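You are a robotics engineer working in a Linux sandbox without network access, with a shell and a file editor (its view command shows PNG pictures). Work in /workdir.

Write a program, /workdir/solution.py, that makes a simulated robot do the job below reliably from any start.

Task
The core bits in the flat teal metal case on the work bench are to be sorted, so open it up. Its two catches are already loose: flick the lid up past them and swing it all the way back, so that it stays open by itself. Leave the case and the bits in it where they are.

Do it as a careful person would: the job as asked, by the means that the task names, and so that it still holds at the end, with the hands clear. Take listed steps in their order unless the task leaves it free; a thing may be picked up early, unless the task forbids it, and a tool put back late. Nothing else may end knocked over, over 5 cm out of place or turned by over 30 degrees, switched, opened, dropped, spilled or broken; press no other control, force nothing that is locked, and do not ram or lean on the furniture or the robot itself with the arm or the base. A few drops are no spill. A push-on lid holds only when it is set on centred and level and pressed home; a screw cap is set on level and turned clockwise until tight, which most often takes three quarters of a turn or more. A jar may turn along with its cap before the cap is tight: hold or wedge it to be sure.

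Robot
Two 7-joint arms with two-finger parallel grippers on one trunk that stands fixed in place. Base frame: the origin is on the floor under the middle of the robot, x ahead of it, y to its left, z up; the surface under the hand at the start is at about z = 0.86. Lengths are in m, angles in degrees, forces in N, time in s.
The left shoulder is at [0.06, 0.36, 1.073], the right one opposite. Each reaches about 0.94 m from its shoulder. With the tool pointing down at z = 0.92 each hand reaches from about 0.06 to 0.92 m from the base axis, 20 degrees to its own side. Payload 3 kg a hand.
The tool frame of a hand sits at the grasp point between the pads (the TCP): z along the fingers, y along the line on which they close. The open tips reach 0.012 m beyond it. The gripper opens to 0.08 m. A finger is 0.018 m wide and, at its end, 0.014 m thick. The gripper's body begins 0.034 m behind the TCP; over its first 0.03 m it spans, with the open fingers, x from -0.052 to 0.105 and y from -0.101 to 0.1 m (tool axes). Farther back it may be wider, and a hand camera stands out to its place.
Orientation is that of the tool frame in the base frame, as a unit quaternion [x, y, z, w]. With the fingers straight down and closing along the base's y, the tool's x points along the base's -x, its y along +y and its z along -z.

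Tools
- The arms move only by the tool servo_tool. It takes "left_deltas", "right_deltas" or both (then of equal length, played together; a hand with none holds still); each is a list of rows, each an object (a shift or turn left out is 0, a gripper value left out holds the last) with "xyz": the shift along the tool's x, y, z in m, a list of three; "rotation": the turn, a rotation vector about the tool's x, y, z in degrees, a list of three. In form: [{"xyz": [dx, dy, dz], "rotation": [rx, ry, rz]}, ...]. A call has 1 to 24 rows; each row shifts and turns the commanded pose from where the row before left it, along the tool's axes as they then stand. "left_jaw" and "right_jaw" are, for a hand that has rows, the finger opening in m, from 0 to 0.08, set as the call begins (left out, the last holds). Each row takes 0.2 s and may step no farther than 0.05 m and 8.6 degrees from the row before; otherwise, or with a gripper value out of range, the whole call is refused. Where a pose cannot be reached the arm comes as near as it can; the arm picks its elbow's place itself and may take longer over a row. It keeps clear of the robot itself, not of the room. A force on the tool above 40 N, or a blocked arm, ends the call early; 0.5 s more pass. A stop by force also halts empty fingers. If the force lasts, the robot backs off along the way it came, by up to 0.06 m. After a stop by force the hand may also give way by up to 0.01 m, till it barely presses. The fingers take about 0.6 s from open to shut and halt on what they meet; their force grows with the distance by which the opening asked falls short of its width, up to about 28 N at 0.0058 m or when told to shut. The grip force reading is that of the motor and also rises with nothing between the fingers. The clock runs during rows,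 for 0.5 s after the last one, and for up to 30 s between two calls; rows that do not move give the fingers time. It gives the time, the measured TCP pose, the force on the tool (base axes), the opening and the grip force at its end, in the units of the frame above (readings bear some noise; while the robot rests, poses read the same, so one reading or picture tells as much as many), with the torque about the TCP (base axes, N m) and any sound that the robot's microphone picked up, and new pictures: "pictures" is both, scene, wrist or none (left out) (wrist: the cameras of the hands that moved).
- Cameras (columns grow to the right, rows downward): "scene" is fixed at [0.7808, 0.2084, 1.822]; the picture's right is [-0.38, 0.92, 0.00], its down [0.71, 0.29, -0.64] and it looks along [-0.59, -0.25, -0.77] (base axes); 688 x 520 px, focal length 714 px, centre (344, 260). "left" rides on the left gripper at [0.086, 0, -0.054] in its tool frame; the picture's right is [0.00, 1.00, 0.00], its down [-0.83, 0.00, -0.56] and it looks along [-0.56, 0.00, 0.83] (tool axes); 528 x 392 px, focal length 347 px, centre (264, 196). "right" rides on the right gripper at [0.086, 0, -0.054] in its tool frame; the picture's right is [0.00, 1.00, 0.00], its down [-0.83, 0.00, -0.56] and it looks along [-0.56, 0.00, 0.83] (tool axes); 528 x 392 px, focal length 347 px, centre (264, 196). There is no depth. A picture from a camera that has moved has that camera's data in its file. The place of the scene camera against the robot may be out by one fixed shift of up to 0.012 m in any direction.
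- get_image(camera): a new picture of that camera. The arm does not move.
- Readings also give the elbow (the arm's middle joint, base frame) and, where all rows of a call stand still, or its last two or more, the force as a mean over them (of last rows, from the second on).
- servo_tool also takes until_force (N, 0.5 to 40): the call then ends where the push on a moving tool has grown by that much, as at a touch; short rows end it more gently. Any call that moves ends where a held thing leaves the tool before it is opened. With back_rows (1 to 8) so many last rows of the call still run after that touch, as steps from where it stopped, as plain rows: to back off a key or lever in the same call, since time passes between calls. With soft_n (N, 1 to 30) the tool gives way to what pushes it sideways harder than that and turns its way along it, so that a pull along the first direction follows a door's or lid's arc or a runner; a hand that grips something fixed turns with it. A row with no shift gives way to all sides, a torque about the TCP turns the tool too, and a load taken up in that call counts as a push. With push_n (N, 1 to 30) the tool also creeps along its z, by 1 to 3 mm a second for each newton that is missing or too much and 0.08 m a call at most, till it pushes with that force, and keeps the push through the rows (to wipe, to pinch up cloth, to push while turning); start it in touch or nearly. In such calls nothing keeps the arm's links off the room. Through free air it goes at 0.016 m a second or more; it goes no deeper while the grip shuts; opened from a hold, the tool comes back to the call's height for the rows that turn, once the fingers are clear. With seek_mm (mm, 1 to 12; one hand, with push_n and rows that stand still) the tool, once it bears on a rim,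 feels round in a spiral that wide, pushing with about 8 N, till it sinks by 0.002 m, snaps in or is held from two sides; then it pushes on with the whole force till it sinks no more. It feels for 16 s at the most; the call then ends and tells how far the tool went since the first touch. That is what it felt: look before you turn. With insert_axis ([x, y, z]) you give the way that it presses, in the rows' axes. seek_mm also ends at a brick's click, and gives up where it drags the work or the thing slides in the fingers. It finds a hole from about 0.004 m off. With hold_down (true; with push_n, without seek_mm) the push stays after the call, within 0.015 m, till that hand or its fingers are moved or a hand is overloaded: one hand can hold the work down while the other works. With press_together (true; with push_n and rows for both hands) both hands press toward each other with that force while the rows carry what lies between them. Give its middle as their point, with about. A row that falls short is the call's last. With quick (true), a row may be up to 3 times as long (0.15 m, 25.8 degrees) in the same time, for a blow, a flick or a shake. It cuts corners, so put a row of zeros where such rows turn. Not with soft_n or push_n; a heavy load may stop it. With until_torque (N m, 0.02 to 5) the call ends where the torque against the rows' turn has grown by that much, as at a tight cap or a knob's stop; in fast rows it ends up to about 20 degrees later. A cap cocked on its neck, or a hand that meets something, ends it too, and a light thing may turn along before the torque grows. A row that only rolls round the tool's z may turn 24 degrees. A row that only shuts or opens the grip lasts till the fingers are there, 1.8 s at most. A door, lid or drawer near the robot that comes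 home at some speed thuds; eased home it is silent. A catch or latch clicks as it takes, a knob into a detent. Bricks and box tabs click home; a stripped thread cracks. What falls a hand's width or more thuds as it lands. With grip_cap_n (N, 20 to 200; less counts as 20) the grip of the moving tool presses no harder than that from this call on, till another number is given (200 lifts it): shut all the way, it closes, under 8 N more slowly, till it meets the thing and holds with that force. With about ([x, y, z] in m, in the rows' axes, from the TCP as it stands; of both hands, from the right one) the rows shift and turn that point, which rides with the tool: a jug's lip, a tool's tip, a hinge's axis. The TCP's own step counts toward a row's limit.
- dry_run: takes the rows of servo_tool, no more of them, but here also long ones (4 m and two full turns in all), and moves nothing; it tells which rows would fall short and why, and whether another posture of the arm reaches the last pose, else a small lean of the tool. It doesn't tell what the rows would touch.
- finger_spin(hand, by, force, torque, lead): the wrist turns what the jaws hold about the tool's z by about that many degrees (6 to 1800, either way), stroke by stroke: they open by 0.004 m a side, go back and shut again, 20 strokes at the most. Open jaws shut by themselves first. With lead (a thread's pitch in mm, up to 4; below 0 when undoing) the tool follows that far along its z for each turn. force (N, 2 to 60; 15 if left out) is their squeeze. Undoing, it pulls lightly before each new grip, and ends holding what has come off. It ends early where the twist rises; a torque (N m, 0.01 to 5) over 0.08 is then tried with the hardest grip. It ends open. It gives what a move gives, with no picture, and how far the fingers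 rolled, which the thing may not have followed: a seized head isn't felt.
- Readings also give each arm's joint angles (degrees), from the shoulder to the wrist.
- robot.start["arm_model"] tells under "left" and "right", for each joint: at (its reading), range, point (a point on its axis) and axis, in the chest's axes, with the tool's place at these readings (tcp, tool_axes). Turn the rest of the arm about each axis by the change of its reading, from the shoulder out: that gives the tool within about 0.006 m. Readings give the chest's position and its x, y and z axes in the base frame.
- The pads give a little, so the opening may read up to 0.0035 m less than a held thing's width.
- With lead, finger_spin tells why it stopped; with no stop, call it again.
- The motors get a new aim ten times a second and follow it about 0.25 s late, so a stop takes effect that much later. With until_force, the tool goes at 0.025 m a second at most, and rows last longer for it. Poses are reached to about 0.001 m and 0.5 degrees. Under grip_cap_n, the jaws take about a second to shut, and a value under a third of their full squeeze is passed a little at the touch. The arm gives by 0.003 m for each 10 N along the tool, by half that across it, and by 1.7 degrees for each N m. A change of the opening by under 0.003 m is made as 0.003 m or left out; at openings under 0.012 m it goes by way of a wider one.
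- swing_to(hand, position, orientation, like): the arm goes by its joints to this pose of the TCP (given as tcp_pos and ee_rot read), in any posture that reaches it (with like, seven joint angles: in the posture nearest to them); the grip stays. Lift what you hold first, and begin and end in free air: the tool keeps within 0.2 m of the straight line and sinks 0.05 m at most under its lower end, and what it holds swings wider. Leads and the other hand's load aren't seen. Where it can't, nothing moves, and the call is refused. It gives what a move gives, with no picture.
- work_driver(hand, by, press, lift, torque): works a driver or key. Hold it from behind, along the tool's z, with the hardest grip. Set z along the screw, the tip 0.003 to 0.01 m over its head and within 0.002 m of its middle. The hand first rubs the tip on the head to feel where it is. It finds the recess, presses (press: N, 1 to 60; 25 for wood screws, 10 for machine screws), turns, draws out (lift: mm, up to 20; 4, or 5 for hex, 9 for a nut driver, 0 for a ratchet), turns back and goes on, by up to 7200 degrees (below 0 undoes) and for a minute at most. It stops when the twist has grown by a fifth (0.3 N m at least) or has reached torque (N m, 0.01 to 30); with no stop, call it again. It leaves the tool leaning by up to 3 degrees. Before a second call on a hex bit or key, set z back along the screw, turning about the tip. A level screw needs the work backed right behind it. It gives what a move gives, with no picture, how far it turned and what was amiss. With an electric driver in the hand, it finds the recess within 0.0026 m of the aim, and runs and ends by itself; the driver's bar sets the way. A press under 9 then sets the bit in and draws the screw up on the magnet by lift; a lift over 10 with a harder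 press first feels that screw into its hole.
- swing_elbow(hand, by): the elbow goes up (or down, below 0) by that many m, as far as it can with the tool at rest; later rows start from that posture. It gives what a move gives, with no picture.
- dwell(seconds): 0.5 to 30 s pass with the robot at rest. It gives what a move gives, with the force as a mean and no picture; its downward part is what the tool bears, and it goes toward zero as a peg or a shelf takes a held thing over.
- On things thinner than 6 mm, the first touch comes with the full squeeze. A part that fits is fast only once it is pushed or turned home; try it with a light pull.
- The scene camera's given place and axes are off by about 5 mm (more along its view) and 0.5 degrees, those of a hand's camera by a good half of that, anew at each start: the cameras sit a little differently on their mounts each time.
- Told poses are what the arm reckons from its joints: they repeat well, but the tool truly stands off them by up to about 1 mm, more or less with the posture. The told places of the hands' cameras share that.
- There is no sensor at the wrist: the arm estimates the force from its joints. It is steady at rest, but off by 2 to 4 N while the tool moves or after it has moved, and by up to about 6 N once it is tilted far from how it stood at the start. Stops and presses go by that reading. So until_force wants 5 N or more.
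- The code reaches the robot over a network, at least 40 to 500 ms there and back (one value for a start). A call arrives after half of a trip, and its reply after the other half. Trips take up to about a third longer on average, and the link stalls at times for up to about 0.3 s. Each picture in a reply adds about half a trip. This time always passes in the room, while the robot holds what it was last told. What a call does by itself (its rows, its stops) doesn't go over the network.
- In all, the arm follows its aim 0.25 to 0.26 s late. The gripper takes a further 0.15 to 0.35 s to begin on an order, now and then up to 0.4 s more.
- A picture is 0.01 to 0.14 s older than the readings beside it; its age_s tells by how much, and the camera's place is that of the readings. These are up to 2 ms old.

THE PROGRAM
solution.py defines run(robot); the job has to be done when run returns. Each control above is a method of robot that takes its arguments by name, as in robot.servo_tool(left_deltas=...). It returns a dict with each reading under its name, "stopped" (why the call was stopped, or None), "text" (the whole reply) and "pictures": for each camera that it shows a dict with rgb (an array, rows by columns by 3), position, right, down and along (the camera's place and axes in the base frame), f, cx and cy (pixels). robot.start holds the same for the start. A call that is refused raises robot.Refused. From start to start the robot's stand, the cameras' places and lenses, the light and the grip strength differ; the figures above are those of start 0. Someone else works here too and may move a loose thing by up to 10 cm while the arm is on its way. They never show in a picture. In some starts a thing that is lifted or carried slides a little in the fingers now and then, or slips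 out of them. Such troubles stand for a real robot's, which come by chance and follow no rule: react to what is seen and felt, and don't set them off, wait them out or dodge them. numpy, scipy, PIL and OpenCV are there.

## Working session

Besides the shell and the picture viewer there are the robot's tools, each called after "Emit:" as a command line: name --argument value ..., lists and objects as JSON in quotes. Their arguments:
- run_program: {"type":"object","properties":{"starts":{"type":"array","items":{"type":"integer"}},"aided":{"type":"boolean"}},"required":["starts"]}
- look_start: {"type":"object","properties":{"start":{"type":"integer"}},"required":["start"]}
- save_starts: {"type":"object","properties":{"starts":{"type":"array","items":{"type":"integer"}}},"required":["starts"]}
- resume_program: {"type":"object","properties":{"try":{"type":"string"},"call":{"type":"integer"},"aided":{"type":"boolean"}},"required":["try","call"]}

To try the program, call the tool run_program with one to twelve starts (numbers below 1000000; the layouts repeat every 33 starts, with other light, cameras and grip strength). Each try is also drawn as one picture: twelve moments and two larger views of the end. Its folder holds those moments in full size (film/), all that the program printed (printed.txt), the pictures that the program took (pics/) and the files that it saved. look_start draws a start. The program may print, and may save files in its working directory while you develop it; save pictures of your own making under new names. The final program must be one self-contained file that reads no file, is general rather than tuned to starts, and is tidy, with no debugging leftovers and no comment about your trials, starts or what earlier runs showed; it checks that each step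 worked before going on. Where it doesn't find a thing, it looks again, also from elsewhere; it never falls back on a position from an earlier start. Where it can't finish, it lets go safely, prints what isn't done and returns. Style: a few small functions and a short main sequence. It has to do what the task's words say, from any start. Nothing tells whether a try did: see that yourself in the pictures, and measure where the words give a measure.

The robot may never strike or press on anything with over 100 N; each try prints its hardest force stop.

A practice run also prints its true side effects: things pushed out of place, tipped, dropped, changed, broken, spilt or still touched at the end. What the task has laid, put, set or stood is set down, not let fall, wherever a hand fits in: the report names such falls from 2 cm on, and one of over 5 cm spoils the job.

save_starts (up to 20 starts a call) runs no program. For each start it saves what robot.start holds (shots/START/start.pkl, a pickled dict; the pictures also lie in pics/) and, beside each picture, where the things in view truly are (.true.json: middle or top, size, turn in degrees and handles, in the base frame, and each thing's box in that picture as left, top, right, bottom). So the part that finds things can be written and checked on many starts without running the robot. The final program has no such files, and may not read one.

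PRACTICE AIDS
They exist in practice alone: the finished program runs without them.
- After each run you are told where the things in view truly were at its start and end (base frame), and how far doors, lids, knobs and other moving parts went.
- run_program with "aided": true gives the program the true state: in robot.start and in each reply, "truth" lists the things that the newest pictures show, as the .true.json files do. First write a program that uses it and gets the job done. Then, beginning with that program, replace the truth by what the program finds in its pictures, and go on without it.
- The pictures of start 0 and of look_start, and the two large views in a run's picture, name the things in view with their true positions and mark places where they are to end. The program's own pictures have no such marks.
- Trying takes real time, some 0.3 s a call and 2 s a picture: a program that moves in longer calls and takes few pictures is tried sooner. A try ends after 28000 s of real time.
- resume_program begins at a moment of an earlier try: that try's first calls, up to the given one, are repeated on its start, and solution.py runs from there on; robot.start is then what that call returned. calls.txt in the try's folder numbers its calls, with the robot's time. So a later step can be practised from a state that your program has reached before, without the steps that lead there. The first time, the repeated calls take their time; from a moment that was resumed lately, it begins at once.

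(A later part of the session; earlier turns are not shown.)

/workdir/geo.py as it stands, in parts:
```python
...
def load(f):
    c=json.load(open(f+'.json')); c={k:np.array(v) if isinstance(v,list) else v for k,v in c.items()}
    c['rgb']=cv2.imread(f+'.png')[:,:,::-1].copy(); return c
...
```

Emit:
run_program --starts '[0,1,2,4,5,6,7,8,9,10,11,12]' --aided true

```text
start 0: the program ran to its end; ended at 19 s after 7 calls; force stops 0; side effects: none; picture: runs/007_start0/film.png
truly, at the start (base frame, m): drill bit case lid middle [0.38, 0.0, 0.942], turned to 6.2 degrees (shut 0.0, open 105.0); battery release catch middle [0.57, 0.53, 0.996], turned to -0.0 degrees (shut 0.0, open 12.0); drill direction switch middle [0.846, 0.408, 1.02], turned to 0.0 degrees (shut 0.0, open 50.0); battery pack middle [0.57, 0.57, 0.994], turned -90.0 degrees; sponge middle [0.51, -0.21, 0.876]; damp meter button middle [0.542, 0.29, 0.891], slid to -0.0 (shut 0.0, open 0.003); drill driver middle [0.785, 0.37, 0.956], turned -90.0 degrees; laser measure button middle [0.542, 0.39, 0.891], slid to -0.0 (shut 0.0, open 0.003); tape measure middle [0.53, -0.33, 0.893], turned -160.0 degrees; damp meter middle [0.546, 0.29, 0.874], turned -90.0 degrees; stud finder button middle [0.542, 0.19, 0.891], slid to -0.0 (shut 0.0, open 0.003); board screw 1 middle [0.77, 0.2, 0.932], slid to 0.0 (shut 0.0, open 0.02); battery gauge button middle [0.708, 0.39, 0.896], slid to -0.0 (shut 0.0, open 0.003); laser measure middle [0.55, 0.39, 0.874], turned -90.0 degrees; battery release catch middle [0.764, 0.33, 0.907], turned to -0.0 degrees (shut 0.0, open 12.0); battery pack middle [0.764, 0.37, 0.905], turned -90.0 degrees
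truly, at the end (base frame, m): drill bit case lid middle [0.38, 0.0, 0.942], turned to 6.2 degrees (shut 0.0, open 105.0); drill bit case handle middle [0.235, -0.001, 0.885], turned to 22.4 degrees (shut -60.0, open 25.0); drill bit case left catch middle [0.251, 0.148, 0.907], turned to 25.0 degrees (shut 0.0, open 80.0); drill bit case right catch middle [0.251, -0.148, 0.907], turned to 25.0 degrees (shut 0.0, open 80.0); drill bit case middle [0.38, 0.0, 0.892], turned -90.0 degrees; 22 mm diamond core bit middle [0.38, -0.034, 0.874], turned 180.0 degrees; 38 mm diamond core bit middle [0.38, -0.157, 0.882], turned 180.0 degrees; levelling wedge middle [0.56, 0.045, 0.868], turned 180.0 degrees; sponge middle [0.51, -0.21, 0.876]; stud finder button middle [0.542, 0.19, 0.891], slid to -0.0 (shut 0.0, open 0.003); carpenter's pencil middle [0.58, 0.09, 0.863], turned 180.0 degrees; stud finder middle [0.55, 0.19, 0.874], turned -90.0 degrees; tape measure middle [0.53, -0.33, 0.893], turned -160.0 degrees; damp meter middle [0.546, 0.29, 0.874], turned -90.0 degrees
truly, parts that move: drill bit case lid turns from 0 (shut) to 105 (open) degrees: 6.2 at the start, 6.2 to 6.2 on the way, 6.2 at the end; battery release catch turns from 0 (shut) to 12 (open) degrees: -0 at the start, -0 to -0 on the way, -0 at the end; drill direction switch turns from 0 (shut) to 50 (open) degrees: 0 at the start, 0 to 0 on the way, 0 at the end; damp meter button slides from 0 (shut) to 3 (open) mm: -0 at the start, -0 to -0 on the way, -0 at the end; laser measure button slides from 0 (shut) to 3 (open) mm: -0 at the start, -0 to -0 on the way, -0 at the end; stud finder button slides from 0 (shut) to 3 (open) mm: -0 at the start, -0 to -0 on the way, -0 at the end; board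 screw 1 slides from 0 (shut) to 20 (open) mm: 0 at the start, 0 to 0 on the way, 0 at the end; battery gauge button slides from 0 (shut) to 3 (open) mm: -0 at the start, -0 to -0 on the way, -0 at the end
go [ 0.45  -0.401  1.307] -> [ 0.4497 -0.401   1.3072] ang 0.2 None [-1.6, 0.8, 0.7] [22.5, -29.6, -27.2, 110.8, 6.2, 96.5, -91.0]
go [0.32  0.08  1.387] -> [0.3198 0.0806 1.387 ] ang 0.4 None [1.0, 0.2, -0.4] [16.1, -16.8, 18.7, 86.3, 14.8, 120.4, 39.7]
go [0.38  0.238 1.26 ] -> [0.3798 0.2373 1.2602] ang 0.4 None [-0.4, -0.6, -0.5] [30.6, -39.6, -8.9, 127.5, 0.7, 89.4, -66.5]
go [0.263 0.    1.245] -> [ 2.6500e-01 -5.0000e-04  1.2453e+00] ang 0.7 None [0.4, 1.5, 1.4] [14.2, -30.8, 33.4, 117.0, 18.5, 91.9, 44.2]
go [0.248 0.    1.103] -> [ 2.4760e-01 -8.0000e-04  1.1031e+00] ang 0.5 None [0.7, 0.2, 1.9] [28.0, -47.3, 49.6, 157.4, -35.2, 40.9, 6.7]
go [0.248 0.    1.003] -> [0.2477 0.     1.0019] ang 0.5 None [0.0, -0.5, 1.6] [14.5, -43.5, 67.3, 161.0, -40.1, 31.0, 23.2]

start 1: the program ran to its end; ended at 17 s after 7 calls; force stops 0; side effects: none; picture: runs/007_start1/film.png
truly, at the start (base frame, m): drill bit case lid middle [0.48, 0.0, 0.942], turned to 6.2 degrees (shut 0.0, open 105.0)
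truly, at the end (base frame, m): drill bit case lid middle [0.48, 0.0, 0.942], turned to 6.2 degrees (shut 0.0, open 105.0); drill bit case handle middle [0.335, -0.001, 0.885], turned to 22.4 degrees (shut -60.0, open 25.0); drill bit case left catch middle [0.351, 0.148, 0.907], turned to 25.0 degrees (shut 0.0, open 80.0); drill bit case right catch middle [0.351, -0.148, 0.907], turned to 25.0 degrees (shut 0.0, open 80.0); drill bit case middle [0.48, 0.0, 0.892], turned -90.0 degrees; 38 mm diamond core bit middle [0.48, -0.157, 0.882], turned -180.0 degrees; levelling wedge middle [0.66, 0.045, 0.868], turned -180.0 degrees; sponge middle [0.61, -0.21, 0.876]; stud finder button middle [0.642, 0.19, 0.891], slid to -0.0 (shut 0.0, open 0.003); carpenter's pencil middle [0.68, 0.09, 0.863], turned -180.0 degrees; stud finder middle [0.65, 0.19, 0.874], turned -90.0 degrees; damp meter middle [0.646, 0.29, 0.874], turned -90.0 degrees; tape measure middle [0.63, -0.33, 0.893], turned -160.0 degrees
truly, parts that move: drill bit case lid turns from 0 (shut) to 105 (open) degrees: 6.2 at the start, 6.2 to 6.2 on the way, 6.2 at the end; drill bit case left catch turns from 0 (shut) to 80 (open) degrees: 25 at the start, 25 to 25 on the way, 25 at the end; stud finder button slides from 0 (shut) to 3 (open) mm: -0 at the start, -0 to -0 on the way, -0 at the end; battery release catch turns from 0 (shut) to 12 (open) degrees: -0 at the start, -0 to -0 on the way, -0 at the end; drill bit case handle turns from -60 (shut) to 25 (open) degrees: 22.4 at the start, 22.4 to 22.4 on the way, 22.4 at the end; drill bit case right catch turns from 0 (shut) to 80 (open) degrees: 25 at the start, 25 to 25 on the way, 25 at the end
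go [ 0.45  -0.401  1.307] -> [ 0.4502 -0.401   1.3066] ang 0.2 None [-0.3, 2.8, 0.3] [16.8, -28.2, -23.5, 110.8, 8.4, 96.7, -93.3]
go [0.32  0.08  1.387] -> [0.3201 0.08   1.3866] ang 0.4 None [0.7, 0.3, -0.5] [14.4, -16.8, 20.0, 86.1, 15.1, 120.5, 39.6]
go [0.48  0.238 1.26 ] -> [0.4793 0.2372 1.2593] ang 0.5 None [0.4, -0.9, -0.7] [22.2, -22.3, -7.0, 114.6, 3.9, 86.2, -74.8]
go [0.363 0.    1.245] -> [ 3.6360e-01 -1.0000e-04  1.2464e+00] ang 0.3 None [0.4, 1.8, 0.1] [16.9, -16.6, 27.1, 108.2, 9.3, 88.7, 42.6]
go [0.348 0.    1.103] -> [3.4810e-01 3.0000e-04 1.1029e+00] ang 0.3 None [-0.1, -0.8, 3.5] [19.4, -33.1, 40.6, 151.7, -58.0, 35.0, 15.4]
go [0.348 0.    1.003] -> [3.4680e-01 2.0000e-04 1.0029e+00] ang 0.3 None [0.3, -1.3, 1.9] [6.5, -22.3, 55.7, 152.8, -77.1, 34.5, 39.7]

start 2: the program ran to its end; ended at 16 s after 7 calls; force stops 0; side effects: none; picture: runs/007_start2/film.png
truly, at the start (base frame, m): drill bit case lid middle [0.43, 0.0, 0.942], turned to 6.2 degrees (shut 0.0, open 105.0); damp meter button middle [0.592, 0.29, 0.891], slid to -0.0 (shut 0.0, open 0.003); stud finder button middle [0.592, 0.19, 0.891], slid to -0.0 (shut 0.0, open 0.003); battery release catch middle [0.62, 0.53, 0.996], turned to -0.0 degrees (shut 0.0, open 12.0); damp meter middle [0.596, 0.29, 0.874], turned -90.0 degrees; laser measure button middle [0.592, 0.39, 0.891], slid to -0.0 (shut 0.0, open 0.003); stud finder middle [0.6, 0.19, 0.874], turned -90.0 degrees
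truly, at the end (base frame, m): drill bit case lid middle [0.43, 0.0, 0.942], turned to 6.2 degrees (shut 0.0, open 105.0); drill bit case handle middle [0.285, -0.001, 0.885], turned to 22.4 degrees (shut -60.0, open 25.0); drill bit case left catch middle [0.301, 0.147, 0.907], turned to 25.0 degrees (shut 0.0, open 80.0); drill bit case right catch middle [0.301, -0.148, 0.907], turned to 25.0 degrees (shut 0.0, open 80.0); drill bit case middle [0.43, 0.0, 0.892], turned -90.0 degrees; 38 mm diamond core bit middle [0.43, -0.157, 0.882], turned 180.0 degrees; levelling wedge middle [0.61, 0.045, 0.868], turned 180.0 degrees; sponge middle [0.56, -0.21, 0.876]; stud finder button middle [0.592, 0.19, 0.891], slid to -0.0 (shut 0.0, open 0.003); carpenter's pencil middle [0.63, 0.09, 0.863], turned 180.0 degrees; stud finder middle [0.6, 0.19, 0.874], turned -90.0 degrees; damp meter button middle [0.592, 0.29, 0.891], slid to -0.0 (shut 0.0, open 0.003); damp meter middle [0.596, 0.29, 0.874], turned -90.0 degrees; tape measure middle [0.58, -0.33, 0.893], turned -160.0 degrees
truly, parts that move: drill bit case lid turns from 0 (shut) to 105 (open) degrees: 6.2 at the start, 6.2 to 6.2 on the way, 6.2 at the end; damp meter button slides from 0 (shut) to 3 (open) mm: -0 at the start, -0 to -0 on the way, -0 at the end; stud finder button slides from 0 (shut) to 3 (open) mm: -0 at the start, -0 to -0 on the way, -0 at the end; battery release catch turns from 0 (shut) to 12 (open) degrees: -0 at the start, -0 to -0 on the way, -0 at the end; laser measure button slides from 0 (shut) to 3 (open) mm: -0 at the start, -0 to -0 on the way, -0 at the end; drill bit case left catch turns from 0 (shut) to 80 (open) degrees: 25 at the start, 25 to 25 on the way, 25 at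 the end; drill bit case handle turns from -60 (shut) to 25 (open) degrees: 22.4 at the start, 22.4 to 22.4 on the way, 22.4 at the end; drill bit case right catch turns from 0 (shut) to 80 (open) degrees: 25 at the start, 25 to 25 on the way, 25 at the end
go [ 0.45  -0.401  1.307] -> [ 0.4499 -0.4007  1.3072] ang 0.5 None [-1.2, 1.5, -1.1] [18.4, -28.6, -24.5, 110.8, 7.8, 96.6, -92.8]
go [0.32  0.08  1.387] -> [0.3205 0.0801 1.3861] ang 0.3 None [1.1, -2.0, 0.2] [15.5, -16.7, 19.2, 86.2, 14.9, 120.5, 39.6]
go [0.43  0.238 1.26 ] -> [0.4296 0.2377 1.2597] ang 0.4 None [1.8, -3.2, 0.1] [26.9, -31.2, -8.8, 121.7, 2.1, 87.2, -71.1]
go [0.313 0.    1.245] -> [ 3.144e-01 -1.000e-04  1.246e+00] ang 0.8 None [2.4, -0.8, 1.2] [15.4, -23.7, 30.4, 113.2, 13.6, 89.7, 43.8]
go [0.298 0.    1.103] -> [ 2.9720e-01 -6.0000e-04  1.1023e+00] ang 0.5 None [3.8, 1.1, 0.9] [23.5, -40.6, 44.8, 155.4, -46.3, 36.9, 10.4]
go [0.298 0.    1.003] -> [2.987e-01 2.000e-04 1.003e+00] ang 0.1 None [2.6, -1.3, 0.8] [7.3, -34.9, 63.0, 157.5, -58.7, 29.8, 31.7]

start 4: the program ran to its end; ended at 17 s after 7 calls; force stops 0; side effects: none; picture: runs/007_start4/film.png
truly, at the start (base frame, m): drill bit case lid middle [0.48, 0.0, 0.942], turned to 6.2 degrees (shut 0.0, open 105.0); battery release catch middle [0.67, 0.53, 0.996], turned to -0.0 degrees (shut 0.0, open 12.0); tape measure middle [0.63, -0.33, 0.893], turned -160.0 degrees; damp meter button middle [0.642, 0.29, 0.891], slid to -0.0 (shut 0.0, open 0.003); battery pack middle [0.67, 0.57, 0.994], turned -90.0 degrees; laser measure button middle [0.642, 0.39, 0.891], slid to -0.0 (shut 0.0, open 0.003); sponge middle [0.61, -0.21, 0.876]; battery gauge button middle [0.614, 0.59, 0.985], slid to -0.0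 (shut 0.0, open 0.003); stud finder button middle [0.642, 0.19, 0.891], slid to -0.0 (shut 0.0, open 0.003); damp meter middle [0.646, 0.29, 0.874], turned -90.0 degrees
truly, at the end (base frame, m): drill bit case lid middle [0.48, 0.0, 0.942], turned to 6.2 degrees (shut 0.0, open 105.0); drill bit case handle middle [0.335, -0.001, 0.885], turned to 22.4 degrees (shut -60.0, open 25.0); drill bit case left catch middle [0.351, 0.147, 0.907], turned to 25.0 degrees (shut 0.0, open 80.0); drill bit case right catch middle [0.351, -0.148, 0.907], turned to 25.0 degrees (shut 0.0, open 80.0); drill bit case middle [0.48, 0.0, 0.892], turned -90.0 degrees; 38 mm diamond core bit middle [0.48, -0.157, 0.882], turned 180.0 degrees; levelling wedge middle [0.66, 0.045, 0.868], turned 180.0 degrees; sponge middle [0.61, -0.21, 0.876]; stud finder button middle [0.642, 0.19, 0.891], slid to -0.0 (shut 0.0, open 0.003); carpenter's pencil middle [0.68, 0.09, 0.863], turned 180.0 degrees; stud finder middle [0.65, 0.19, 0.874], turned -90.0 degrees; damp meter button middle [0.642, 0.29, 0.891], slid to -0.0 (shut 0.0, open 0.003); damp meter middle [0.646, 0.29, 0.874], turned -90.0 degrees; tape measure middle [0.63, -0.33, 0.893], turned -160.0 degrees
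truly, parts that move: drill bit case lid turns from 0 (shut) to 105 (open) degrees: 6.2 at the start, 6.2 to 6.2 on the way, 6.2 at the end; battery release catch turns from 0 (shut) to 12 (open) degrees: -0 at the start, -0 to -0 on the way, -0 at the end; damp meter button slides from 0 (shut) to 3 (open) mm: -0 at the start, -0 to -0 on the way, -0 at the end; laser measure button slides from 0 (shut) to 3 (open) mm: -0 at the start, -0 to -0 on the way, -0 at the end; battery gauge button slides from 0 (shut) to 3 (open) mm: -0 at the start, -0 to -0 on the way, -0 at the end; stud finder button slides from 0 (shut) to 3 (open) mm: -0 at the start, -0 to -0 on the way, -0 at the end; drill bit case left catch turns from 0 (shut) to 80 (open) degrees: 25 at the start, 25 to 25 on the way, 25 at the end; drill bit case handle turns from -60 (shut) to 25 (open) degrees: 22.4 at the start, 22.4 to 22.4 on the way, 22.4 at the end
go [ 0.45  -0.401  1.307] -> [ 0.4497 -0.4006  1.307 ] ang 0.2 None [1.7, -0.8, -0.8] [8.5, -26.8, -17.7, 110.6, 11.2, 97.3, -95.9]
go [0.32  0.08  1.387] -> [0.3202 0.0809 1.3866] ang 0.6 None [0.9, 0.1, 1.0] [16.1, -16.6, 18.8, 86.1, 14.4, 120.5, 39.9]
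go [0.48  0.238 1.26 ] -> [0.4793 0.2363 1.2583] ang 0.8 None [-0.4, -0.3, 1.2] [23.8, -22.4, -8.4, 114.7, 3.8, 86.2, -74.6]
go [0.363 0.    1.245] -> [ 3.6470e-01 -1.0000e-04  1.2449e+00] ang 0.7 None [-0.8, 0.1, 0.9] [18.2, -16.3, 26.0, 108.3, 8.9, 88.5, 43.4]
go [0.348 0.    1.103] -> [ 3.4730e-01 -2.0000e-04  1.1032e+00] ang 0.2 None [-0.7, 0.5, -1.2] [20.9, -32.6, 39.4, 151.7, -59.3, 35.4, 15.8]
go [0.348 0.    1.003] -> [ 3.474e-01 -3.000e-04  1.002e+00] ang 0.1 None [-0.5, 0.3, -1.0] [8.7, -20.6, 53.7, 152.5, -78.5, 36.3, 40.3]

start 5: the program ran to its end; ended at 20 s after 7 calls; force stops 0; side effects: none; picture: runs/007_start5/film.png
truly, at the start (base frame, m): drill bit case lid middle [0.43, 0.0, 0.942], turned to 6.2 degrees (shut 0.0, open 105.0); sponge middle [0.56, -0.21, 0.876]; stud finder button middle [0.592, 0.19, 0.891], slid to -0.0 (shut 0.0, open 0.003); tape measure middle [0.58, -0.33, 0.893], turned -160.0 degrees
truly, at the end (base frame, m): drill bit case lid middle [0.43, 0.0, 0.942], turned to 6.2 degrees (shut 0.0, open 105.0); drill bit case handle middle [0.285, -0.001, 0.885], turned to 22.4 degrees (shut -60.0, open 25.0); drill bit case right catch middle [0.301, -0.148, 0.907], turned to 25.0 degrees (shut 0.0, open 80.0); drill bit case left catch middle [0.301, 0.147, 0.907], turned to 25.0 degrees (shut 0.0, open 80.0); drill bit case middle [0.43, 0.0, 0.892], turned -90.0 degrees; 38 mm diamond core bit middle [0.43, -0.157, 0.882], turned 180.0 degrees; levelling wedge middle [0.61, 0.045, 0.868], turned 180.0 degrees; sponge middle [0.56, -0.21, 0.876]; stud finder button middle [0.592, 0.19, 0.891], slid to -0.0 (shut 0.0, open 0.003); carpenter's pencil middle [0.63, 0.09, 0.863], turned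 180.0 degrees; stud finder middle [0.6, 0.19, 0.874], turned -90.0 degrees; damp meter button middle [0.592, 0.29, 0.891], slid to -0.0 (shut 0.0, open 0.003); damp meter middle [0.596, 0.29, 0.874], turned -90.0 degrees; tape measure middle [0.58, -0.33, 0.893], turned -160.0 degrees
truly, parts that move: drill bit case lid turns from 0 (shut) to 105 (open) degrees: 6.2 at the start, 6.2 to 6.2 on the way, 6.2 at the end; stud finder button slides from 0 (shut) to 3 (open) mm: -0 at the start, -0 to -0 on the way, -0 at the end; drill bit case left catch turns from 0 (shut) to 80 (open) degrees: 25 at the start, 25 to 25 on the way, 25 at the end; damp meter button slides from 0 (shut) to 3 (open) mm: -0 at the start, -0 to -0 on the way, -0 at the end; laser measure button slides from 0 (shut) to 3 (open) mm: -0 at the start, -0 to -0 on the way, -0 at the end; battery release catch turns from 0 (shut) to 12 (open) degrees: -0 at the start, -0 to -0 on the way, -0 at the end; drill bit case handle turns from -60 (shut) to 25 (open) degrees: 22.4 at the start, 22.4 to 22.4 on the way, 22.4 at the end; drill bit case right catch turns from 0 (shut) to 80 (open) degrees: 25 at the start, 25 to 25 on the way, 25 at the end
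go [ 0.45  -0.401  1.307] -> [ 0.4501 -0.3996  1.3068] ang 0.4 None [0.5, 0.3, 0.0] [17.0, -28.3, -23.5, 110.8, 8.4, 96.6, -93.1]
go [0.32  0.08  1.387] -> [0.3203 0.0798 1.3865] ang 0.4 None [1.2, 2.1, -0.4] [19.0, -16.4, 16.6, 86.3, 14.3, 120.2, 40.7]
go [0.43  0.238 1.26 ] -> [0.4295 0.2372 1.2603] ang 0.7 None [1.1, 1.4, 0.8] [29.8, -31.3, -10.9, 121.5, 1.1, 87.3, -70.1]
go [0.313 0.    1.245] -> [3.1440e-01 3.0000e-04 1.2441e+00] ang 0.5 None [2.3, 0.7, 2.7] [18.4, -23.0, 28.2, 113.4, 12.3, 89.5, 44.4]
go [0.298 0.    1.103] -> [ 0.2961 -0.      1.1028] ang 0.4 None [1.8, 1.8, 7.5] [25.9, -39.2, 42.9, 155.1, -48.6, 38.7, 12.5]
go [0.298 0.    1.003] -> [ 2.9790e-01 -3.0000e-04  1.0028e+00] ang 0.3 None [1.4, -0.6, 5.6] [11.8, -30.1, 58.9, 156.7, -63.4, 34.5, 34.6]

start 6: the program ran to its end; ended at 16 s after 7 calls; force stops 0; side effects: none; picture: runs/007_start6/film.png
truly, at the start (base frame, m): drill bit case lid middle [0.38, 0.0, 0.942], turned to 6.2 degrees (shut 0.0, open 105.0); stud finder button middle [0.542, 0.19, 0.891], slid to -0.0 (shut 0.0, open 0.003); damp meter button middle [0.542, 0.29, 0.891], slid to -0.0 (shut 0.0, open 0.003); board screw 1 middle [0.77, 0.2, 0.932], slid to 0.0 (shut 0.0, open 0.02); drill direction switch middle [0.846, 0.408, 1.02], turned to 0.0 degrees (shut 0.0, open 50.0); battery release catch middle [0.57, 0.53, 0.996], turned to -0.0 degrees (shut 0.0, open 12.0); tape measure middle [0.53, -0.33, 0.893], turned -160.0 degrees; board screw 2 middle [0.77, 0.14, 0.932], slid to 0.0 (shut 0.0, open 0.02); drill driver middle [0.785, 0.37, 0.956], turned -90.0 degrees; stud finder middle [0.55, 0.19, 0.874], turned -90.0 degrees; damp meter middle [0.546, 0.29, 0.874], turned -90.0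 degrees; sponge middle [0.51, -0.21, 0.876]; laser measure button middle [0.542, 0.39, 0.891], slid to -0.0 (shut 0.0, open 0.003)
truly, at the end (base frame, m): drill bit case lid middle [0.38, 0.0, 0.942], turned to 6.2 degrees (shut 0.0, open 105.0); drill bit case handle middle [0.235, -0.001, 0.885], turned to 22.4 degrees (shut -60.0, open 25.0); drill bit case right catch middle [0.251, -0.148, 0.907], turned to 25.0 degrees (shut 0.0, open 80.0); drill bit case left catch middle [0.251, 0.148, 0.907], turned to 25.0 degrees (shut 0.0, open 80.0); drill bit case middle [0.38, 0.0, 0.892], turned -90.0 degrees; 38 mm diamond core bit middle [0.38, -0.157, 0.882], turned -180.0 degrees; levelling wedge middle [0.56, 0.045, 0.868], turned -180.0 degrees; sponge middle [0.51, -0.21, 0.876]; stud finder button middle [0.542, 0.19, 0.891], slid to -0.0 (shut 0.0, open 0.003); carpenter's pencil middle [0.58, 0.09, 0.863], turned -180.0 degrees; stud finder middle [0.55, 0.19, 0.874], turned -90.0 degrees; damp meter button middle [0.542, 0.29, 0.891], slid to -0.0 (shut 0.0, open 0.003); tape measure middle [0.53, -0.33, 0.893], turned -160.0 degrees; damp meter middle [0.546, 0.29, 0.874], turned -90.0 degrees
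truly, parts that move: drill bit case lid turns from 0 (shut) to 105 (open) degrees: 6.2 at the start, 6.2 to 6.2 on the way, 6.2 at the end; stud finder button slides from 0 (shut) to 3 (open) mm: -0 at the start, -0 to -0 on the way, -0 at the end; damp meter button slides from 0 (shut) to 3 (open) mm: -0 at the start, -0 to -0 on the way, -0 at the end; board screw 1 slides from 0 (shut) to 20 (open) mm: 0 at the start, 0 to 0 on the way, 0 at the end; drill direction switch turns from 0 (shut) to 50 (open) degrees: 0 at the start, 0 to 0 on the way, 0 at the end; battery release catch turns from 0 (shut) to 12 (open) degrees: -0 at the start, -0 to -0 on the way, -0 at the end; board screw 2 slides from 0 (shut) to 20 (open) mm: 0 at the start, 0 to 0 on the way, 0 at the end; laser measure button slides from 0 (shut) to 3 (open) mm: -0 at the start, -0 to -0 on the way, -0 at the end
go [ 0.45  -0.401  1.307] -> [ 0.4499 -0.4001  1.3073] ang 0.1 None [-0.5, -0.4, -0.2] [17.3, -28.4, -23.6, 110.7, 8.0, 96.7, -92.8]
go [0.32  0.08  1.387] -> [0.3196 0.0797 1.387 ] ang 0.5 None [0.4, 0.7, 1.6] [15.3, -16.9, 19.4, 86.2, 15.0, 120.4, 39.4]
go [0.38  0.238 1.26 ] -> [0.3792 0.2389 1.2594] ang 0.7 None [-1.0, -0.7, 0.3] [29.9, -39.5, -8.7, 127.6, 0.9, 89.6, -66.7]
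go [0.263 0.    1.245] -> [ 2.6270e-01 -8.0000e-04  1.2453e+00] ang 0.7 None [-1.2, 2.0, 0.6] [13.4, -31.5, 34.1, 117.1, 18.7, 91.9, 43.9]
go [0.248 0.    1.103] -> [ 2.4810e-01 -3.0000e-04  1.1027e+00] ang 0.5 None [3.1, -0.5, 0.9] [26.8, -48.6, 50.6, 157.6, -33.1, 40.0, 5.1]
go [0.248 0.    1.003] -> [ 2.4820e-01 -7.0000e-04  1.0034e+00] ang 0.3 None [1.2, -0.6, 0.3] [14.0, -44.3, 67.7, 161.0, -38.1, 30.5, 21.5]

start 7: the program ran to its end; ended at 17 s after 7 calls; force stops 0; side effects: none; picture: runs/007_start7/film.png
truly, at the start (base frame, m): drill bit case lid middle [0.48, 0.0, 0.942], turned to 6.2 degrees (shut 0.0, open 105.0); tape measure middle [0.63, -0.33, 0.893], turned -160.0 degrees; battery release catch middle [0.67, 0.53, 0.996], turned to -0.0 degrees (shut 0.0, open 12.0); sponge middle [0.61, -0.21, 0.876]; damp meter button middle [0.642, 0.29, 0.891], slid to -0.0 (shut 0.0, open 0.003); stud finder button middle [0.642, 0.19, 0.891], slid to -0.0 (shut 0.0, open 0.003); laser measure button middle [0.642, 0.39, 0.891], slid to -0.0 (shut 0.0, open 0.003); damp meter middle [0.646, 0.29, 0.874], turned -90.0 degrees; battery pack middle [0.67, 0.57, 0.994], turned -90.0 degrees; stud finder middle [0.65, 0.19, 0.874], turned -90.0 degrees; thread tape middle [0.74, -0.32, 0.868], turned 180.0 degrees; laser measure middle [0.65, 0.39, 0.874], turned -90.0 degrees
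truly, at the end (base frame, m): drill bit case lid middle [0.48, 0.0, 0.942], turned to 6.2 degrees (shut 0.0, open 105.0); drill bit case handle middle [0.335, -0.001, 0.885], turned to 22.4 degrees (shut -60.0, open 25.0); drill bit case left catch middle [0.351, 0.147, 0.907], turned to 25.0 degrees (shut 0.0, open 80.0); drill bit case right catch middle [0.351, -0.148, 0.907], turned to 25.0 degrees (shut 0.0, open 80.0); drill bit case middle [0.48, 0.0, 0.892], turned -90.0 degrees; 38 mm diamond core bit middle [0.48, -0.157, 0.882], turned 180.0 degrees; levelling wedge middle [0.66, 0.045, 0.868], turned 180.0 degrees; sponge middle [0.61, -0.21, 0.876]; stud finder button middle [0.642, 0.19, 0.891], slid to -0.0 (shut 0.0, open 0.003); carpenter's pencil middle [0.68, 0.09, 0.863], turned 180.0 degrees; stud finder middle [0.65, 0.19, 0.874], turned -90.0 degrees; damp meter button middle [0.642, 0.29, 0.891], slid to -0.0 (shut 0.0, open 0.003); damp meter middle [0.646, 0.29, 0.874], turned -90.0 degrees; tape measure middle [0.63, -0.33, 0.893], turned -160.0 degrees
truly, parts that move: drill bit case lid turns from 0 (shut) to 105 (open) degrees: 6.2 at the start, 6.2 to 6.2 on the way, 6.2 at the end; battery release catch turns from 0 (shut) to 12 (open) degrees: -0 at the start, -0 to -0 on the way, -0 at the end; damp meter button slides from 0 (shut) to 3 (open) mm: -0 at the start, -0 to -0 on the way, -0 at the end; stud finder button slides from 0 (shut) to 3 (open) mm: -0 at the start, -0 to -0 on the way, -0 at the end; laser measure button slides from 0 (shut) to 3 (open) mm: -0 at the start, -0 to -0 on the way, -0 at the end; drill bit case left catch turns from 0 (shut) to 80 (open) degrees: 25 at the start, 25 to 25 on the way, 25 at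 the end; drill bit case handle turns from -60 (shut) to 25 (open) degrees: 22.4 at the start, 22.4 to 22.4 on the way, 22.4 at the end; drill bit case right catch turns from 0 (shut) to 80 (open) degrees: 25 at the start, 25 to 25 on the way, 25 at the end
go [ 0.45  -0.401  1.307] -> [ 0.4498 -0.4009  1.307 ] ang 0.3 None [-1.7, 0.9, 0.0] [8.3, -26.9, -17.6, 110.8, 11.3, 97.3, -96.3]
go [0.32  0.08  1.387] -> [0.3201 0.0804 1.3866] ang 0.4 None [1.4, 0.9, 1.4] [18.6, -16.5, 17.0, 86.3, 14.2, 120.2, 40.4]
go [0.48  0.238 1.26 ] -> [0.4787 0.2378 1.2596] ang 0.7 None [-0.9, 1.1, 1.0] [25.8, -22.8, -10.1, 114.8, 3.2, 86.1, -74.0]
go [0.363 0.    1.245] -> [ 3.647e-01 -7.000e-04  1.244e+00] ang 0.5 None [0.2, -1.0, 0.9] [20.5, -15.5, 24.2, 107.9, 8.2, 88.9, 43.8]
go [0.348 0.    1.103] -> [ 3.4830e-01 -3.0000e-04  1.1024e+00] ang 0.5 None [-1.3, 3.3, -0.8] [24.0, -30.9, 36.7, 151.4, -62.4, 37.5, 17.8]
go [0.348 0.    1.003] -> [3.4730e-01 1.0000e-04 1.0033e+00] ang 0.1 None [-0.1, 5.3, -0.7] [15.0, -18.3, 47.9, 152.3, -79.8, 39.2, 40.6]

start 8: the program ran to its end; ended at 19 s after 7 calls; force stops 0; side effects: none; picture: runs/007_start8/film.png
truly, at the start (base frame, m): drill bit case lid middle [0.43, 0.0, 0.942], turned to 6.2 degrees (shut 0.0, open 105.0); sponge middle [0.56, -0.21, 0.876]; drill bit case right catch middle [0.301, -0.148, 0.907], turned to 25.0 degrees (shut 0.0, open 80.0); tape measure middle [0.58, -0.33, 0.893], turned -160.0 degrees; stud finder button middle [0.592, 0.19, 0.891], slid to -0.0 (shut 0.0, open 0.003); damp meter button middle [0.592, 0.29, 0.891], slid to -0.0 (shut 0.0, open 0.003); stud finder middle [0.6, 0.19, 0.874], turned -90.0 degrees; battery release catch middle [0.62, 0.53, 0.996],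 turned to -0.0 degrees (shut 0.0, open 12.0); damp meter middle [0.596, 0.29, 0.874], turned -90.0 degrees
truly, at the end (base frame, m): drill bit case lid middle [0.43, 0.0, 0.942], turned to 6.2 degrees (shut 0.0, open 105.0); drill bit case handle middle [0.285, -0.001, 0.885], turned to 22.4 degrees (shut -60.0, open 25.0); drill bit case right catch middle [0.301, -0.148, 0.907], turned to 25.0 degrees (shut 0.0, open 80.0); drill bit case left catch middle [0.301, 0.148, 0.907], turned to 25.0 degrees (shut 0.0, open 80.0); drill bit case middle [0.43, 0.0, 0.892], turned -90.0 degrees; 38 mm diamond core bit middle [0.43, -0.157, 0.882], turned -180.0 degrees; levelling wedge middle [0.61, 0.045, 0.868], turned -180.0 degrees; sponge middle [0.56, -0.21, 0.876]; stud finder button middle [0.592, 0.19, 0.891], slid to -0.0 (shut 0.0, open 0.003); carpenter's pencil middle [0.63, 0.09, 0.863], turned -180.0 degrees; stud finder middle [0.6, 0.19, 0.874], turned -90.0 degrees; damp meter middle [0.596, 0.29, 0.874], turned -90.0 degrees; tape measure middle [0.58, -0.33, 0.893], turned -160.0 degrees
truly, parts that move: drill bit case lid turns from 0 (shut) to 105 (open) degrees: 6.2 at the start, 6.2 to 6.2 on the way, 6.2 at the end; drill bit case right catch turns from 0 (shut) to 80 (open) degrees: 25 at the start, 25 to 25 on the way, 25 at the end; stud finder button slides from 0 (shut) to 3 (open) mm: -0 at the start, -0 to -0 on the way, -0 at the end; damp meter button slides from 0 (shut) to 3 (open) mm: -0 at the start, -0 to -0 on the way, -0 at the end; battery release catch turns from 0 (shut) to 12 (open) degrees: -0 at the start, -0 to -0 on the way, -0 at the end; drill bit case left catch turns from 0 (shut) to 80 (open) degrees: 25 at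 the start, 25 to 25 on the way, 25 at the end; drill bit case handle turns from -60 (shut) to 25 (open) degrees: 22.4 at the start, 22.4 to 22.4 on the way, 22.4 at the end
go [ 0.45  -0.401  1.307] -> [ 0.4498 -0.4015  1.3073] ang 0.4 None [-0.4, -0.4, 0.3] [22.3, -29.6, -27.0, 110.8, 6.1, 96.5, -91.4]
go [0.32  0.08  1.387] -> [0.32   0.0809 1.3873] ang 0.4 None [1.2, 1.6, -1.7] [19.4, -16.5, 16.3, 86.3, 14.1, 120.2, 40.6]
go [0.43  0.238 1.26 ] -> [0.4297 0.2373 1.2592] ang 0.3 None [0.8, -1.2, -0.7] [30.0, -31.4, -10.9, 121.8, 0.9, 87.0, -69.7]
go [0.313 0.    1.245] -> [ 3.1340e-01 -6.0000e-04  1.2449e+00] ang 0.4 None [0.7, 0.2, -0.7] [19.0, -22.8, 27.8, 113.2, 12.4, 89.6, 44.4]
go [0.298 0.    1.103] -> [ 2.9720e-01 -1.0000e-04  1.1031e+00] ang 0.2 None [0.1, 0.2, 1.1] [26.1, -38.9, 42.5, 154.9, -49.1, 38.9, 12.7]
go [0.298 0.    1.003] -> [ 2.9760e-01 -5.0000e-04  1.0029e+00] ang 0.3 None [1.2, 0.2, 1.6] [12.6, -29.6, 58.0, 156.7, -64.1, 34.6, 35.2]

start 9: the program ran to its end; ended at 16 s after 7 calls; force stops 0; side effects: none; picture: runs/007_start9/film.png
truly, at the start (base frame, m): drill bit case lid middle [0.38, 0.0, 0.942], turned to 6.2 degrees (shut 0.0, open 105.0); stud finder button middle [0.542, 0.19, 0.891], slid to -0.0 (shut 0.0, open 0.003); tape measure middle [0.53, -0.33, 0.893], turned -160.0 degrees; stud finder middle [0.55, 0.19, 0.874], turned -90.0 degrees
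truly, at the end (base frame, m): drill bit case lid middle [0.38, 0.0, 0.942], turned to 6.2 degrees (shut 0.0, open 105.0); drill bit case handle middle [0.235, -0.001, 0.885], turned to 22.4 degrees (shut -60.0, open 25.0); drill bit case right catch middle [0.251, -0.148, 0.907], turned to 25.0 degrees (shut 0.0, open 80.0); drill bit case left catch middle [0.251, 0.148, 0.907], turned to 25.0 degrees (shut 0.0, open 80.0); drill bit case middle [0.38, 0.0, 0.892], turned -90.0 degrees; 38 mm diamond core bit middle [0.38, -0.157, 0.882], turned -180.0 degrees; levelling wedge middle [0.56, 0.045, 0.868], turned -180.0 degrees; sponge middle [0.51, -0.21, 0.876]; stud finder button middle [0.542, 0.19, 0.891], slid to -0.0 (shut 0.0, open 0.003); carpenter's pencil middle [0.58, 0.09, 0.863], turned -180.0 degrees; stud finder middle [0.55, 0.19, 0.874], turned -90.0 degrees; tape measure middle [0.53, -0.33, 0.893], turned -160.0 degrees; damp meter middle [0.546, 0.29, 0.874], turned -90.0 degrees
truly, parts that move: drill bit case lid turns from 0 (shut) to 105 (open) degrees: 6.2 at the start, 6.2 to 6.2 on the way, 6.2 at the end; stud finder button slides from 0 (shut) to 3 (open) mm: -0 at the start, -0 to -0 on the way, -0 at the end; drill bit case left catch turns from 0 (shut) to 80 (open) degrees: 25 at the start, 25 to 25 on the way, 25 at the end; damp meter button slides from 0 (shut) to 3 (open) mm: -0 at the start, -0 to -0 on the way, -0 at the end; laser measure button slides from 0 (shut) to 3 (open) mm: -0 at the start, -0 to -0 on the way, -0 at the end; battery release catch turns from 0 (shut) to 12 (open) degrees: -0 at the start, -0 to -0 on the way, -0 at the end; drill bit case handle turns from -60 (shut) to 25 (open) degrees: 22.4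 at the start, 22.4 to 22.4 on the way, 22.4 at the end; drill bit case right catch turns from 0 (shut) to 80 (open) degrees: 25 at the start, 25 to 25 on the way, 25 at the end
go [ 0.45  -0.401  1.307] -> [ 0.4503 -0.4009  1.3076] ang 0.3 None [1.5, 1.7, 0.0] [14.8, -27.8, -22.1, 110.6, 9.1, 96.9, -94.1]
go [0.32  0.08  1.387] -> [0.3199 0.0792 1.3869] ang 0.3 None [1.5, -0.2, 0.6] [23.7, -16.1, 13.1, 86.3, 13.6, 120.0, 41.8]
go [0.38  0.238 1.26 ] -> [0.3807 0.2387 1.2605] ang 0.4 None [1.5, -1.6, 0.8] [37.8, -40.5, -13.5, 127.4, -2.9, 89.3, -63.2]
go [0.263 0.    1.245] -> [2.6380e-01 1.0000e-04 1.2461e+00] ang 0.4 None [2.2, 0.9, 0.1] [22.0, -29.1, 28.0, 117.6, 15.5, 90.4, 46.7]
go [0.248 0.    1.103] -> [2.4730e-01 2.0000e-04 1.1021e+00] ang 0.3 None [2.4, -0.8, -0.1] [33.1, -42.9, 44.9, 156.4, -41.7, 44.9, 11.4]
go [0.248 0.    1.003] -> [ 2.4710e-01 -3.0000e-04  1.0038e+00] ang 0.1 None [-0.1, -0.6, 0.8] [20.3, -35.4, 60.4, 159.4, -50.9, 37.5, 30.1]

start 10: the program ran to its end; ended at 16 s after 7 calls; force stops 0; side effects: none; picture: runs/007_start10/film.png
truly, at the start (base frame, m): drill bit case lid middle [0.48, 0.0, 0.942], turned to 6.2 degrees (shut 0.0, open 105.0); drill bit case left catch middle [0.351, 0.148, 0.907], turned to 25.0 degrees (shut 0.0, open 80.0)
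truly, at the end (base frame, m): drill bit case lid middle [0.48, 0.0, 0.942], turned to 6.2 degrees (shut 0.0, open 105.0); drill bit case handle middle [0.335, -0.001, 0.885], turned to 22.4 degrees (shut -60.0, open 25.0); drill bit case left catch middle [0.351, 0.148, 0.907], turned to 25.0 degrees (shut 0.0, open 80.0); drill bit case right catch middle [0.351, -0.148, 0.907], turned to 25.0 degrees (shut 0.0, open 80.0); drill bit case middle [0.48, 0.0, 0.892], turned -90.0 degrees; 38 mm diamond core bit middle [0.48, -0.157, 0.882], turned -180.0 degrees; levelling wedge middle [0.66, 0.045, 0.868], turned -180.0 degrees; sponge middle [0.61, -0.21, 0.876]; stud finder button middle [0.642, 0.19, 0.891], slid to -0.0 (shut 0.0, open 0.003); carpenter's pencil middle [0.68, 0.09, 0.863], turned -180.0 degrees; stud finder middle [0.65, 0.19, 0.874], turned -90.0 degrees; damp meter middle [0.646, 0.29, 0.874], turned -90.0 degrees; tape measure middle [0.63, -0.33, 0.893], turned -160.0 degrees
truly, parts that move: drill bit case lid turns from 0 (shut) to 105 (open) degrees: 6.2 at the start, 6.2 to 6.2 on the way, 6.2 at the end; drill bit case left catch turns from 0 (shut) to 80 (open) degrees: 25 at the start, 25 to 25 on the way, 25 at the end; stud finder button slides from 0 (shut) to 3 (open) mm: -0 at the start, -0 to -0 on the way, -0 at the end; damp meter button slides from 0 (shut) to 3 (open) mm: -0 at the start, -0 to -0 on the way, -0 at the end; battery release catch turns from 0 (shut) to 12 (open) degrees: -0 at the start, -0 to -0 on the way, -0 at the end; drill bit case handle turns from -60 (shut) to 25 (open) degrees: 22.4 at the start, 22.4 to 22.4 on the way, 22.4 at the end; drill bit case right catch turns from 0 (shut) to 80 (open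) degrees: 25 at the start, 25 to 25 on the way, 25 at the end
go [ 0.45  -0.401  1.307] -> [ 0.4504 -0.4014  1.3065] ang 0.2 None [0.8, -0.1, 1.3] [24.6, -30.1, -28.6, 110.9, 5.3, 96.2, -89.9]
go [0.32  0.08  1.387] -> [0.3206 0.081  1.3866] ang 0.4 None [0.4, -0.7, 0.6] [18.9, -16.4, 16.6, 86.2, 14.1, 120.3, 40.6]
go [0.48  0.238 1.26 ] -> [0.4789 0.2359 1.2591] ang 0.5 None [0.3, 0.7, 0.8] [26.1, -22.8, -10.1, 114.8, 3.0, 85.9, -73.6]
go [0.363 0.    1.245] -> [3.632e-01 1.200e-03 1.245e+00] ang 0.5 None [0.7, -0.6, 1.0] [20.7, -16.0, 24.0, 108.2, 8.0, 88.9, 43.5]
go [0.348 0.    1.103] -> [ 0.3467 -0.0014  1.1027] ang 0.2 None [0.8, -1.7, 3.2] [24.2, -30.9, 36.7, 151.3, -61.8, 37.3, 17.7]
go [0.348 0.    1.003] -> [ 0.3481 -0.      1.0026] ang 0.2 None [1.6, -0.9, 1.1] [14.5, -18.2, 48.2, 152.4, -80.5, 39.0, 41.1]

start 11: the program ran to its end; ended at 16 s after 7 calls; force stops 0; side effects: none; picture: runs/007_start11/film.png
truly, at the start (base frame, m): drill bit case lid middle [0.43, 0.0, 0.942], turned to 6.2 degrees (shut 0.0, open 105.0); drill bit case left catch middle [0.301, 0.148, 0.907], turned to 25.0 degrees (shut 0.0, open 80.0); stud finder button middle [0.592, 0.19, 0.891], slid to -0.0 (shut 0.0, open 0.003)
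truly, at the end (base frame, m): drill bit case lid middle [0.43, 0.0, 0.942], turned to 6.2 degrees (shut 0.0, open 105.0); drill bit case handle middle [0.285, -0.001, 0.885], turned to 22.4 degrees (shut -60.0, open 25.0); drill bit case right catch middle [0.301, -0.148, 0.907], turned to 25.0 degrees (shut 0.0, open 80.0); drill bit case left catch middle [0.301, 0.148, 0.907], turned to 25.0 degrees (shut 0.0, open 80.0); drill bit case middle [0.43, 0.0, 0.892], turned -90.0 degrees; 38 mm diamond core bit middle [0.43, -0.157, 0.882], turned -180.0 degrees; levelling wedge middle [0.61, 0.045, 0.868], turned -180.0 degrees; sponge middle [0.56, -0.21, 0.876]; stud finder button middle [0.592, 0.19, 0.891], slid to -0.0 (shut 0.0, open 0.003); carpenter's pencil middle [0.63, 0.09, 0.863], turned -180.0 degrees; stud finder middle [0.6, 0.19, 0.874], turned -90.0 degrees; damp meter button middle [0.592, 0.29, 0.891], slid to -0.0 (shut 0.0, open 0.003); damp meter middle [0.596, 0.29, 0.874], turned -90.0 degrees; tape measure middle [0.58, -0.33, 0.893], turned -160.0 degrees
truly, parts that move: drill bit case lid turns from 0 (shut) to 105 (open) degrees: 6.2 at the start, 6.2 to 6.2 on the way, 6.2 at the end; drill bit case left catch turns from 0 (shut) to 80 (open) degrees: 25 at the start, 25 to 25 on the way, 25 at the end; stud finder button slides from 0 (shut) to 3 (open) mm: -0 at the start, -0 to -0 on the way, -0 at the end; damp meter button slides from 0 (shut) to 3 (open) mm: -0 at the start, -0 to -0 on the way, -0 at the end; laser measure button slides from 0 (shut) to 3 (open) mm: -0 at the start, -0 to -0 on the way, -0 at the end; battery release catch turns from 0 (shut) to 12 (open) degrees: -0 at the start, -0 to -0 on the way, -0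 at the end; drill bit case handle turns from -60 (shut) to 25 (open) degrees: 22.4 at the start, 22.4 to 22.4 on the way, 22.4 at the end; drill bit case right catch turns from 0 (shut) to 80 (open) degrees: 25 at the start, 25 to 25 on the way, 25 at the end
go [ 0.45  -0.401  1.307] -> [ 0.4493 -0.4004  1.307 ] ang 0.2 None [0.9, 1.3, 0.9] [25.3, -30.3, -29.0, 110.9, 5.1, 96.4, -89.6]
go [0.32  0.08  1.387] -> [0.3215 0.0802 1.3866] ang 0.4 None [2.6, 2.2, -1.8] [19.1, -16.1, 16.7, 86.0, 14.0, 120.4, 40.7]
go [0.43  0.238 1.26 ] -> [0.4282 0.2372 1.2589] ang 0.7 None [1.5, 0.6, -1.0] [29.9, -31.6, -10.9, 122.0, 1.2, 87.0, -69.8]
go [0.313 0.    1.245] -> [ 0.3141 -0.0014  1.2455] ang 0.5 None [0.2, 1.7, -2.0] [18.5, -22.9, 28.2, 113.2, 12.4, 89.5, 44.7]
go [0.298 0.    1.103] -> [2.977e-01 8.000e-04 1.102e+00] ang 0.2 None [-1.8, -1.6, 0.3] [25.7, -39.1, 42.7, 155.1, -48.8, 38.6, 12.4]
go [0.298 0.    1.003] -> [ 2.9800e-01 -6.0000e-04  1.0026e+00] ang 0.1 None [0.2, -1.3, 2.0] [11.4, -30.4, 59.2, 156.8, -63.4, 33.8, 34.7]

start 12: the program ran to its end; ended at 17 s after 7 calls; force stops 0; side effects: none; picture: runs/007_start12/film.png
truly, at the start (base frame, m): drill bit case lid middle [0.38, 0.0, 0.942], turned to 6.2 degrees (shut 0.0, open 105.0); stud finder button middle [0.542, 0.19, 0.891], slid to -0.0 (shut 0.0, open 0.003)
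truly, at the end (base frame, m): drill bit case lid middle [0.38, 0.0, 0.942], turned to 6.2 degrees (shut 0.0, open 105.0); drill bit case handle middle [0.235, -0.001, 0.885], turned to 22.4 degrees (shut -60.0, open 25.0); drill bit case right catch middle [0.251, -0.148, 0.907], turned to 25.0 degrees (shut 0.0, open 80.0); drill bit case left catch middle [0.251, 0.148, 0.907], turned to 25.0 degrees (shut 0.0, open 80.0); drill bit case middle [0.38, 0.0, 0.892], turned -90.0 degrees; 38 mm diamond core bit middle [0.38, -0.157, 0.882], turned -180.0 degrees; levelling wedge middle [0.56, 0.045, 0.868], turned -180.0 degrees; sponge middle [0.51, -0.21, 0.876]; stud finder button middle [0.542, 0.19, 0.891], slid to -0.0 (shut 0.0, open 0.003); carpenter's pencil middle [0.58, 0.09, 0.863], turned -180.0 degrees; stud finder middle [0.55, 0.19, 0.874], turned -90.0 degrees; damp meter button middle [0.542, 0.29, 0.891], slid to -0.0 (shut 0.0, open 0.003); tape measure middle [0.53, -0.33, 0.893], turned -160.0 degrees; damp meter middle [0.546, 0.29, 0.874], turned -90.0 degrees
truly, parts that move: drill bit case lid turns from 0 (shut) to 105 (open) degrees: 6.2 at the start, 6.2 to 6.2 on the way, 6.2 at the end; stud finder button slides from 0 (shut) to 3 (open) mm: -0 at the start, -0 to -0 on the way, -0 at the end; drill bit case left catch turns from 0 (shut) to 80 (open) degrees: 25 at the start, 25 to 25 on the way, 25 at the end; damp meter button slides from 0 (shut) to 3 (open) mm: -0 at the start, -0 to -0 on the way, -0 at the end; battery release catch turns from 0 (shut) to 12 (open) degrees: -0 at the start, -0 to -0 on the way, -0 at the end; drill bit case handle turns from -60 (shut) to 25 (open) degrees: 22.4 at the start, 22.4 to 22.4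 on the way, 22.4 at the end; drill bit case right catch turns from 0 (shut) to 80 (open) degrees: 25 at the start, 25 to 25 on the way, 25 at the end
go [ 0.45  -0.401  1.307] -> [ 0.4495 -0.4011  1.3067] ang 0.3 None [-0.1, 0.8, 0.8] [25.0, -30.2, -28.9, 110.9, 5.3, 96.4, -89.8]
go [0.32  0.08  1.387] -> [0.3205 0.0799 1.3866] ang 0.5 None [0.1, 0.0, -1.0] [19.0, -16.6, 16.6, 86.5, 14.1, 119.9, 40.6]
go [0.38  0.238 1.26 ] -> [0.3794 0.2374 1.2597] ang 0.7 None [-0.2, -1.6, -0.5] [32.9, -39.7, -10.4, 127.4, -0.2, 89.6, -65.4]
go [0.263 0.    1.245] -> [0.2622 0.     1.2456] ang 0.5 None [0.4, -0.3, -2.2] [16.7, -30.8, 31.8, 117.6, 17.5, 91.2, 44.8]
go [0.248 0.    1.103] -> [2.4750e-01 4.0000e-04 1.1027e+00] ang 0.6 None [1.3, 0.2, -0.8] [29.5, -46.3, 48.0, 157.3, -37.1, 41.7, 8.0]
go [0.248 0.    1.003] -> [ 0.2481 -0.      1.0024] ang 0.3 None [1.1, -0.8, -1.2] [16.2, -40.4, 64.9, 160.3, -43.7, 33.4, 25.2]
```

```bash
cd /workdir; cat > data.py <<'E'
import pickle,glob,numpy as np
D={s:pickle.load(open(f'/workdir/runs/007_start{s}/views.pkl','rb')) for s in (0,1,2,4,5,6,7,8,9,10,11,12)}
E
python3 - <<'E'
from data import *
import cv2
for v in D[0]:
    for t in v['truth']:
        if t['name']=='drill bit case': print(t)
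rows=[np.hstack([cv2.resize(v['rgb'],(330,245),interpolation=cv2.INTER_AREA) for v in D[s][:6]]) for s in (0,2,4,5,7,9,10)]
cv2.imwrite('pics/z.png',np.vstack(rows)[:,:,::-1])
print([(s,D[s][0]['f'],D[s][1]['f'],D[s][1]['rgb'].shape,D[s][1]['cx']) for s in D])
E
```

```text
{'name': 'drill bit case', 'centre': [0.38, 0.0, 0.892], 'size': [0.41, 0.22, 0.063], 'yaw': -90.0, 'tilt': 0, 'foot_top_z': [0.86, 0.924]}
{'name': 'drill bit case', 'centre': [0.38, 0.0, 0.892], 'size': [0.41, 0.22, 0.063], 'yaw': -90.0, 'tilt': 0, 'foot_top_z': [0.86, 0.924]}
{'name': 'drill bit case', 'centre': [0.38, 0.0, 0.892], 'size': [0.41, 0.22, 0.063], 'yaw': -90.0, 'tilt': 0, 'foot_top_z': [0.86, 0.924]}
[(0, 346.8, 346.8, (392, 528, 3), 264.0), (1, 346.8, 346.8, (392, 528, 3), 264.0), (2, 346.8, 346.8, (392, 528, 3), 264.0), (4, 346.8, 346.8, (392, 528, 3), 264.0), (5, 346.8, 346.8, (392, 528, 3), 264.0), (6, 346.8, 346.8, (392, 528, 3), 264.0), (7, 346.8, 346.8, (392, 528, 3), 264.0), (8, 346.8, 346.8, (392, 528, 3), 264.0), (9, 346.8, 346.8, (392, 528, 3), 264.0), (10, 346.8, 346.8, (392, 528, 3), 264.0), (11, 346.8, 346.8, (392, 528, 3), 264.0), (12, 346.8, 346.8, (392, 528, 3), 264.0)]
```

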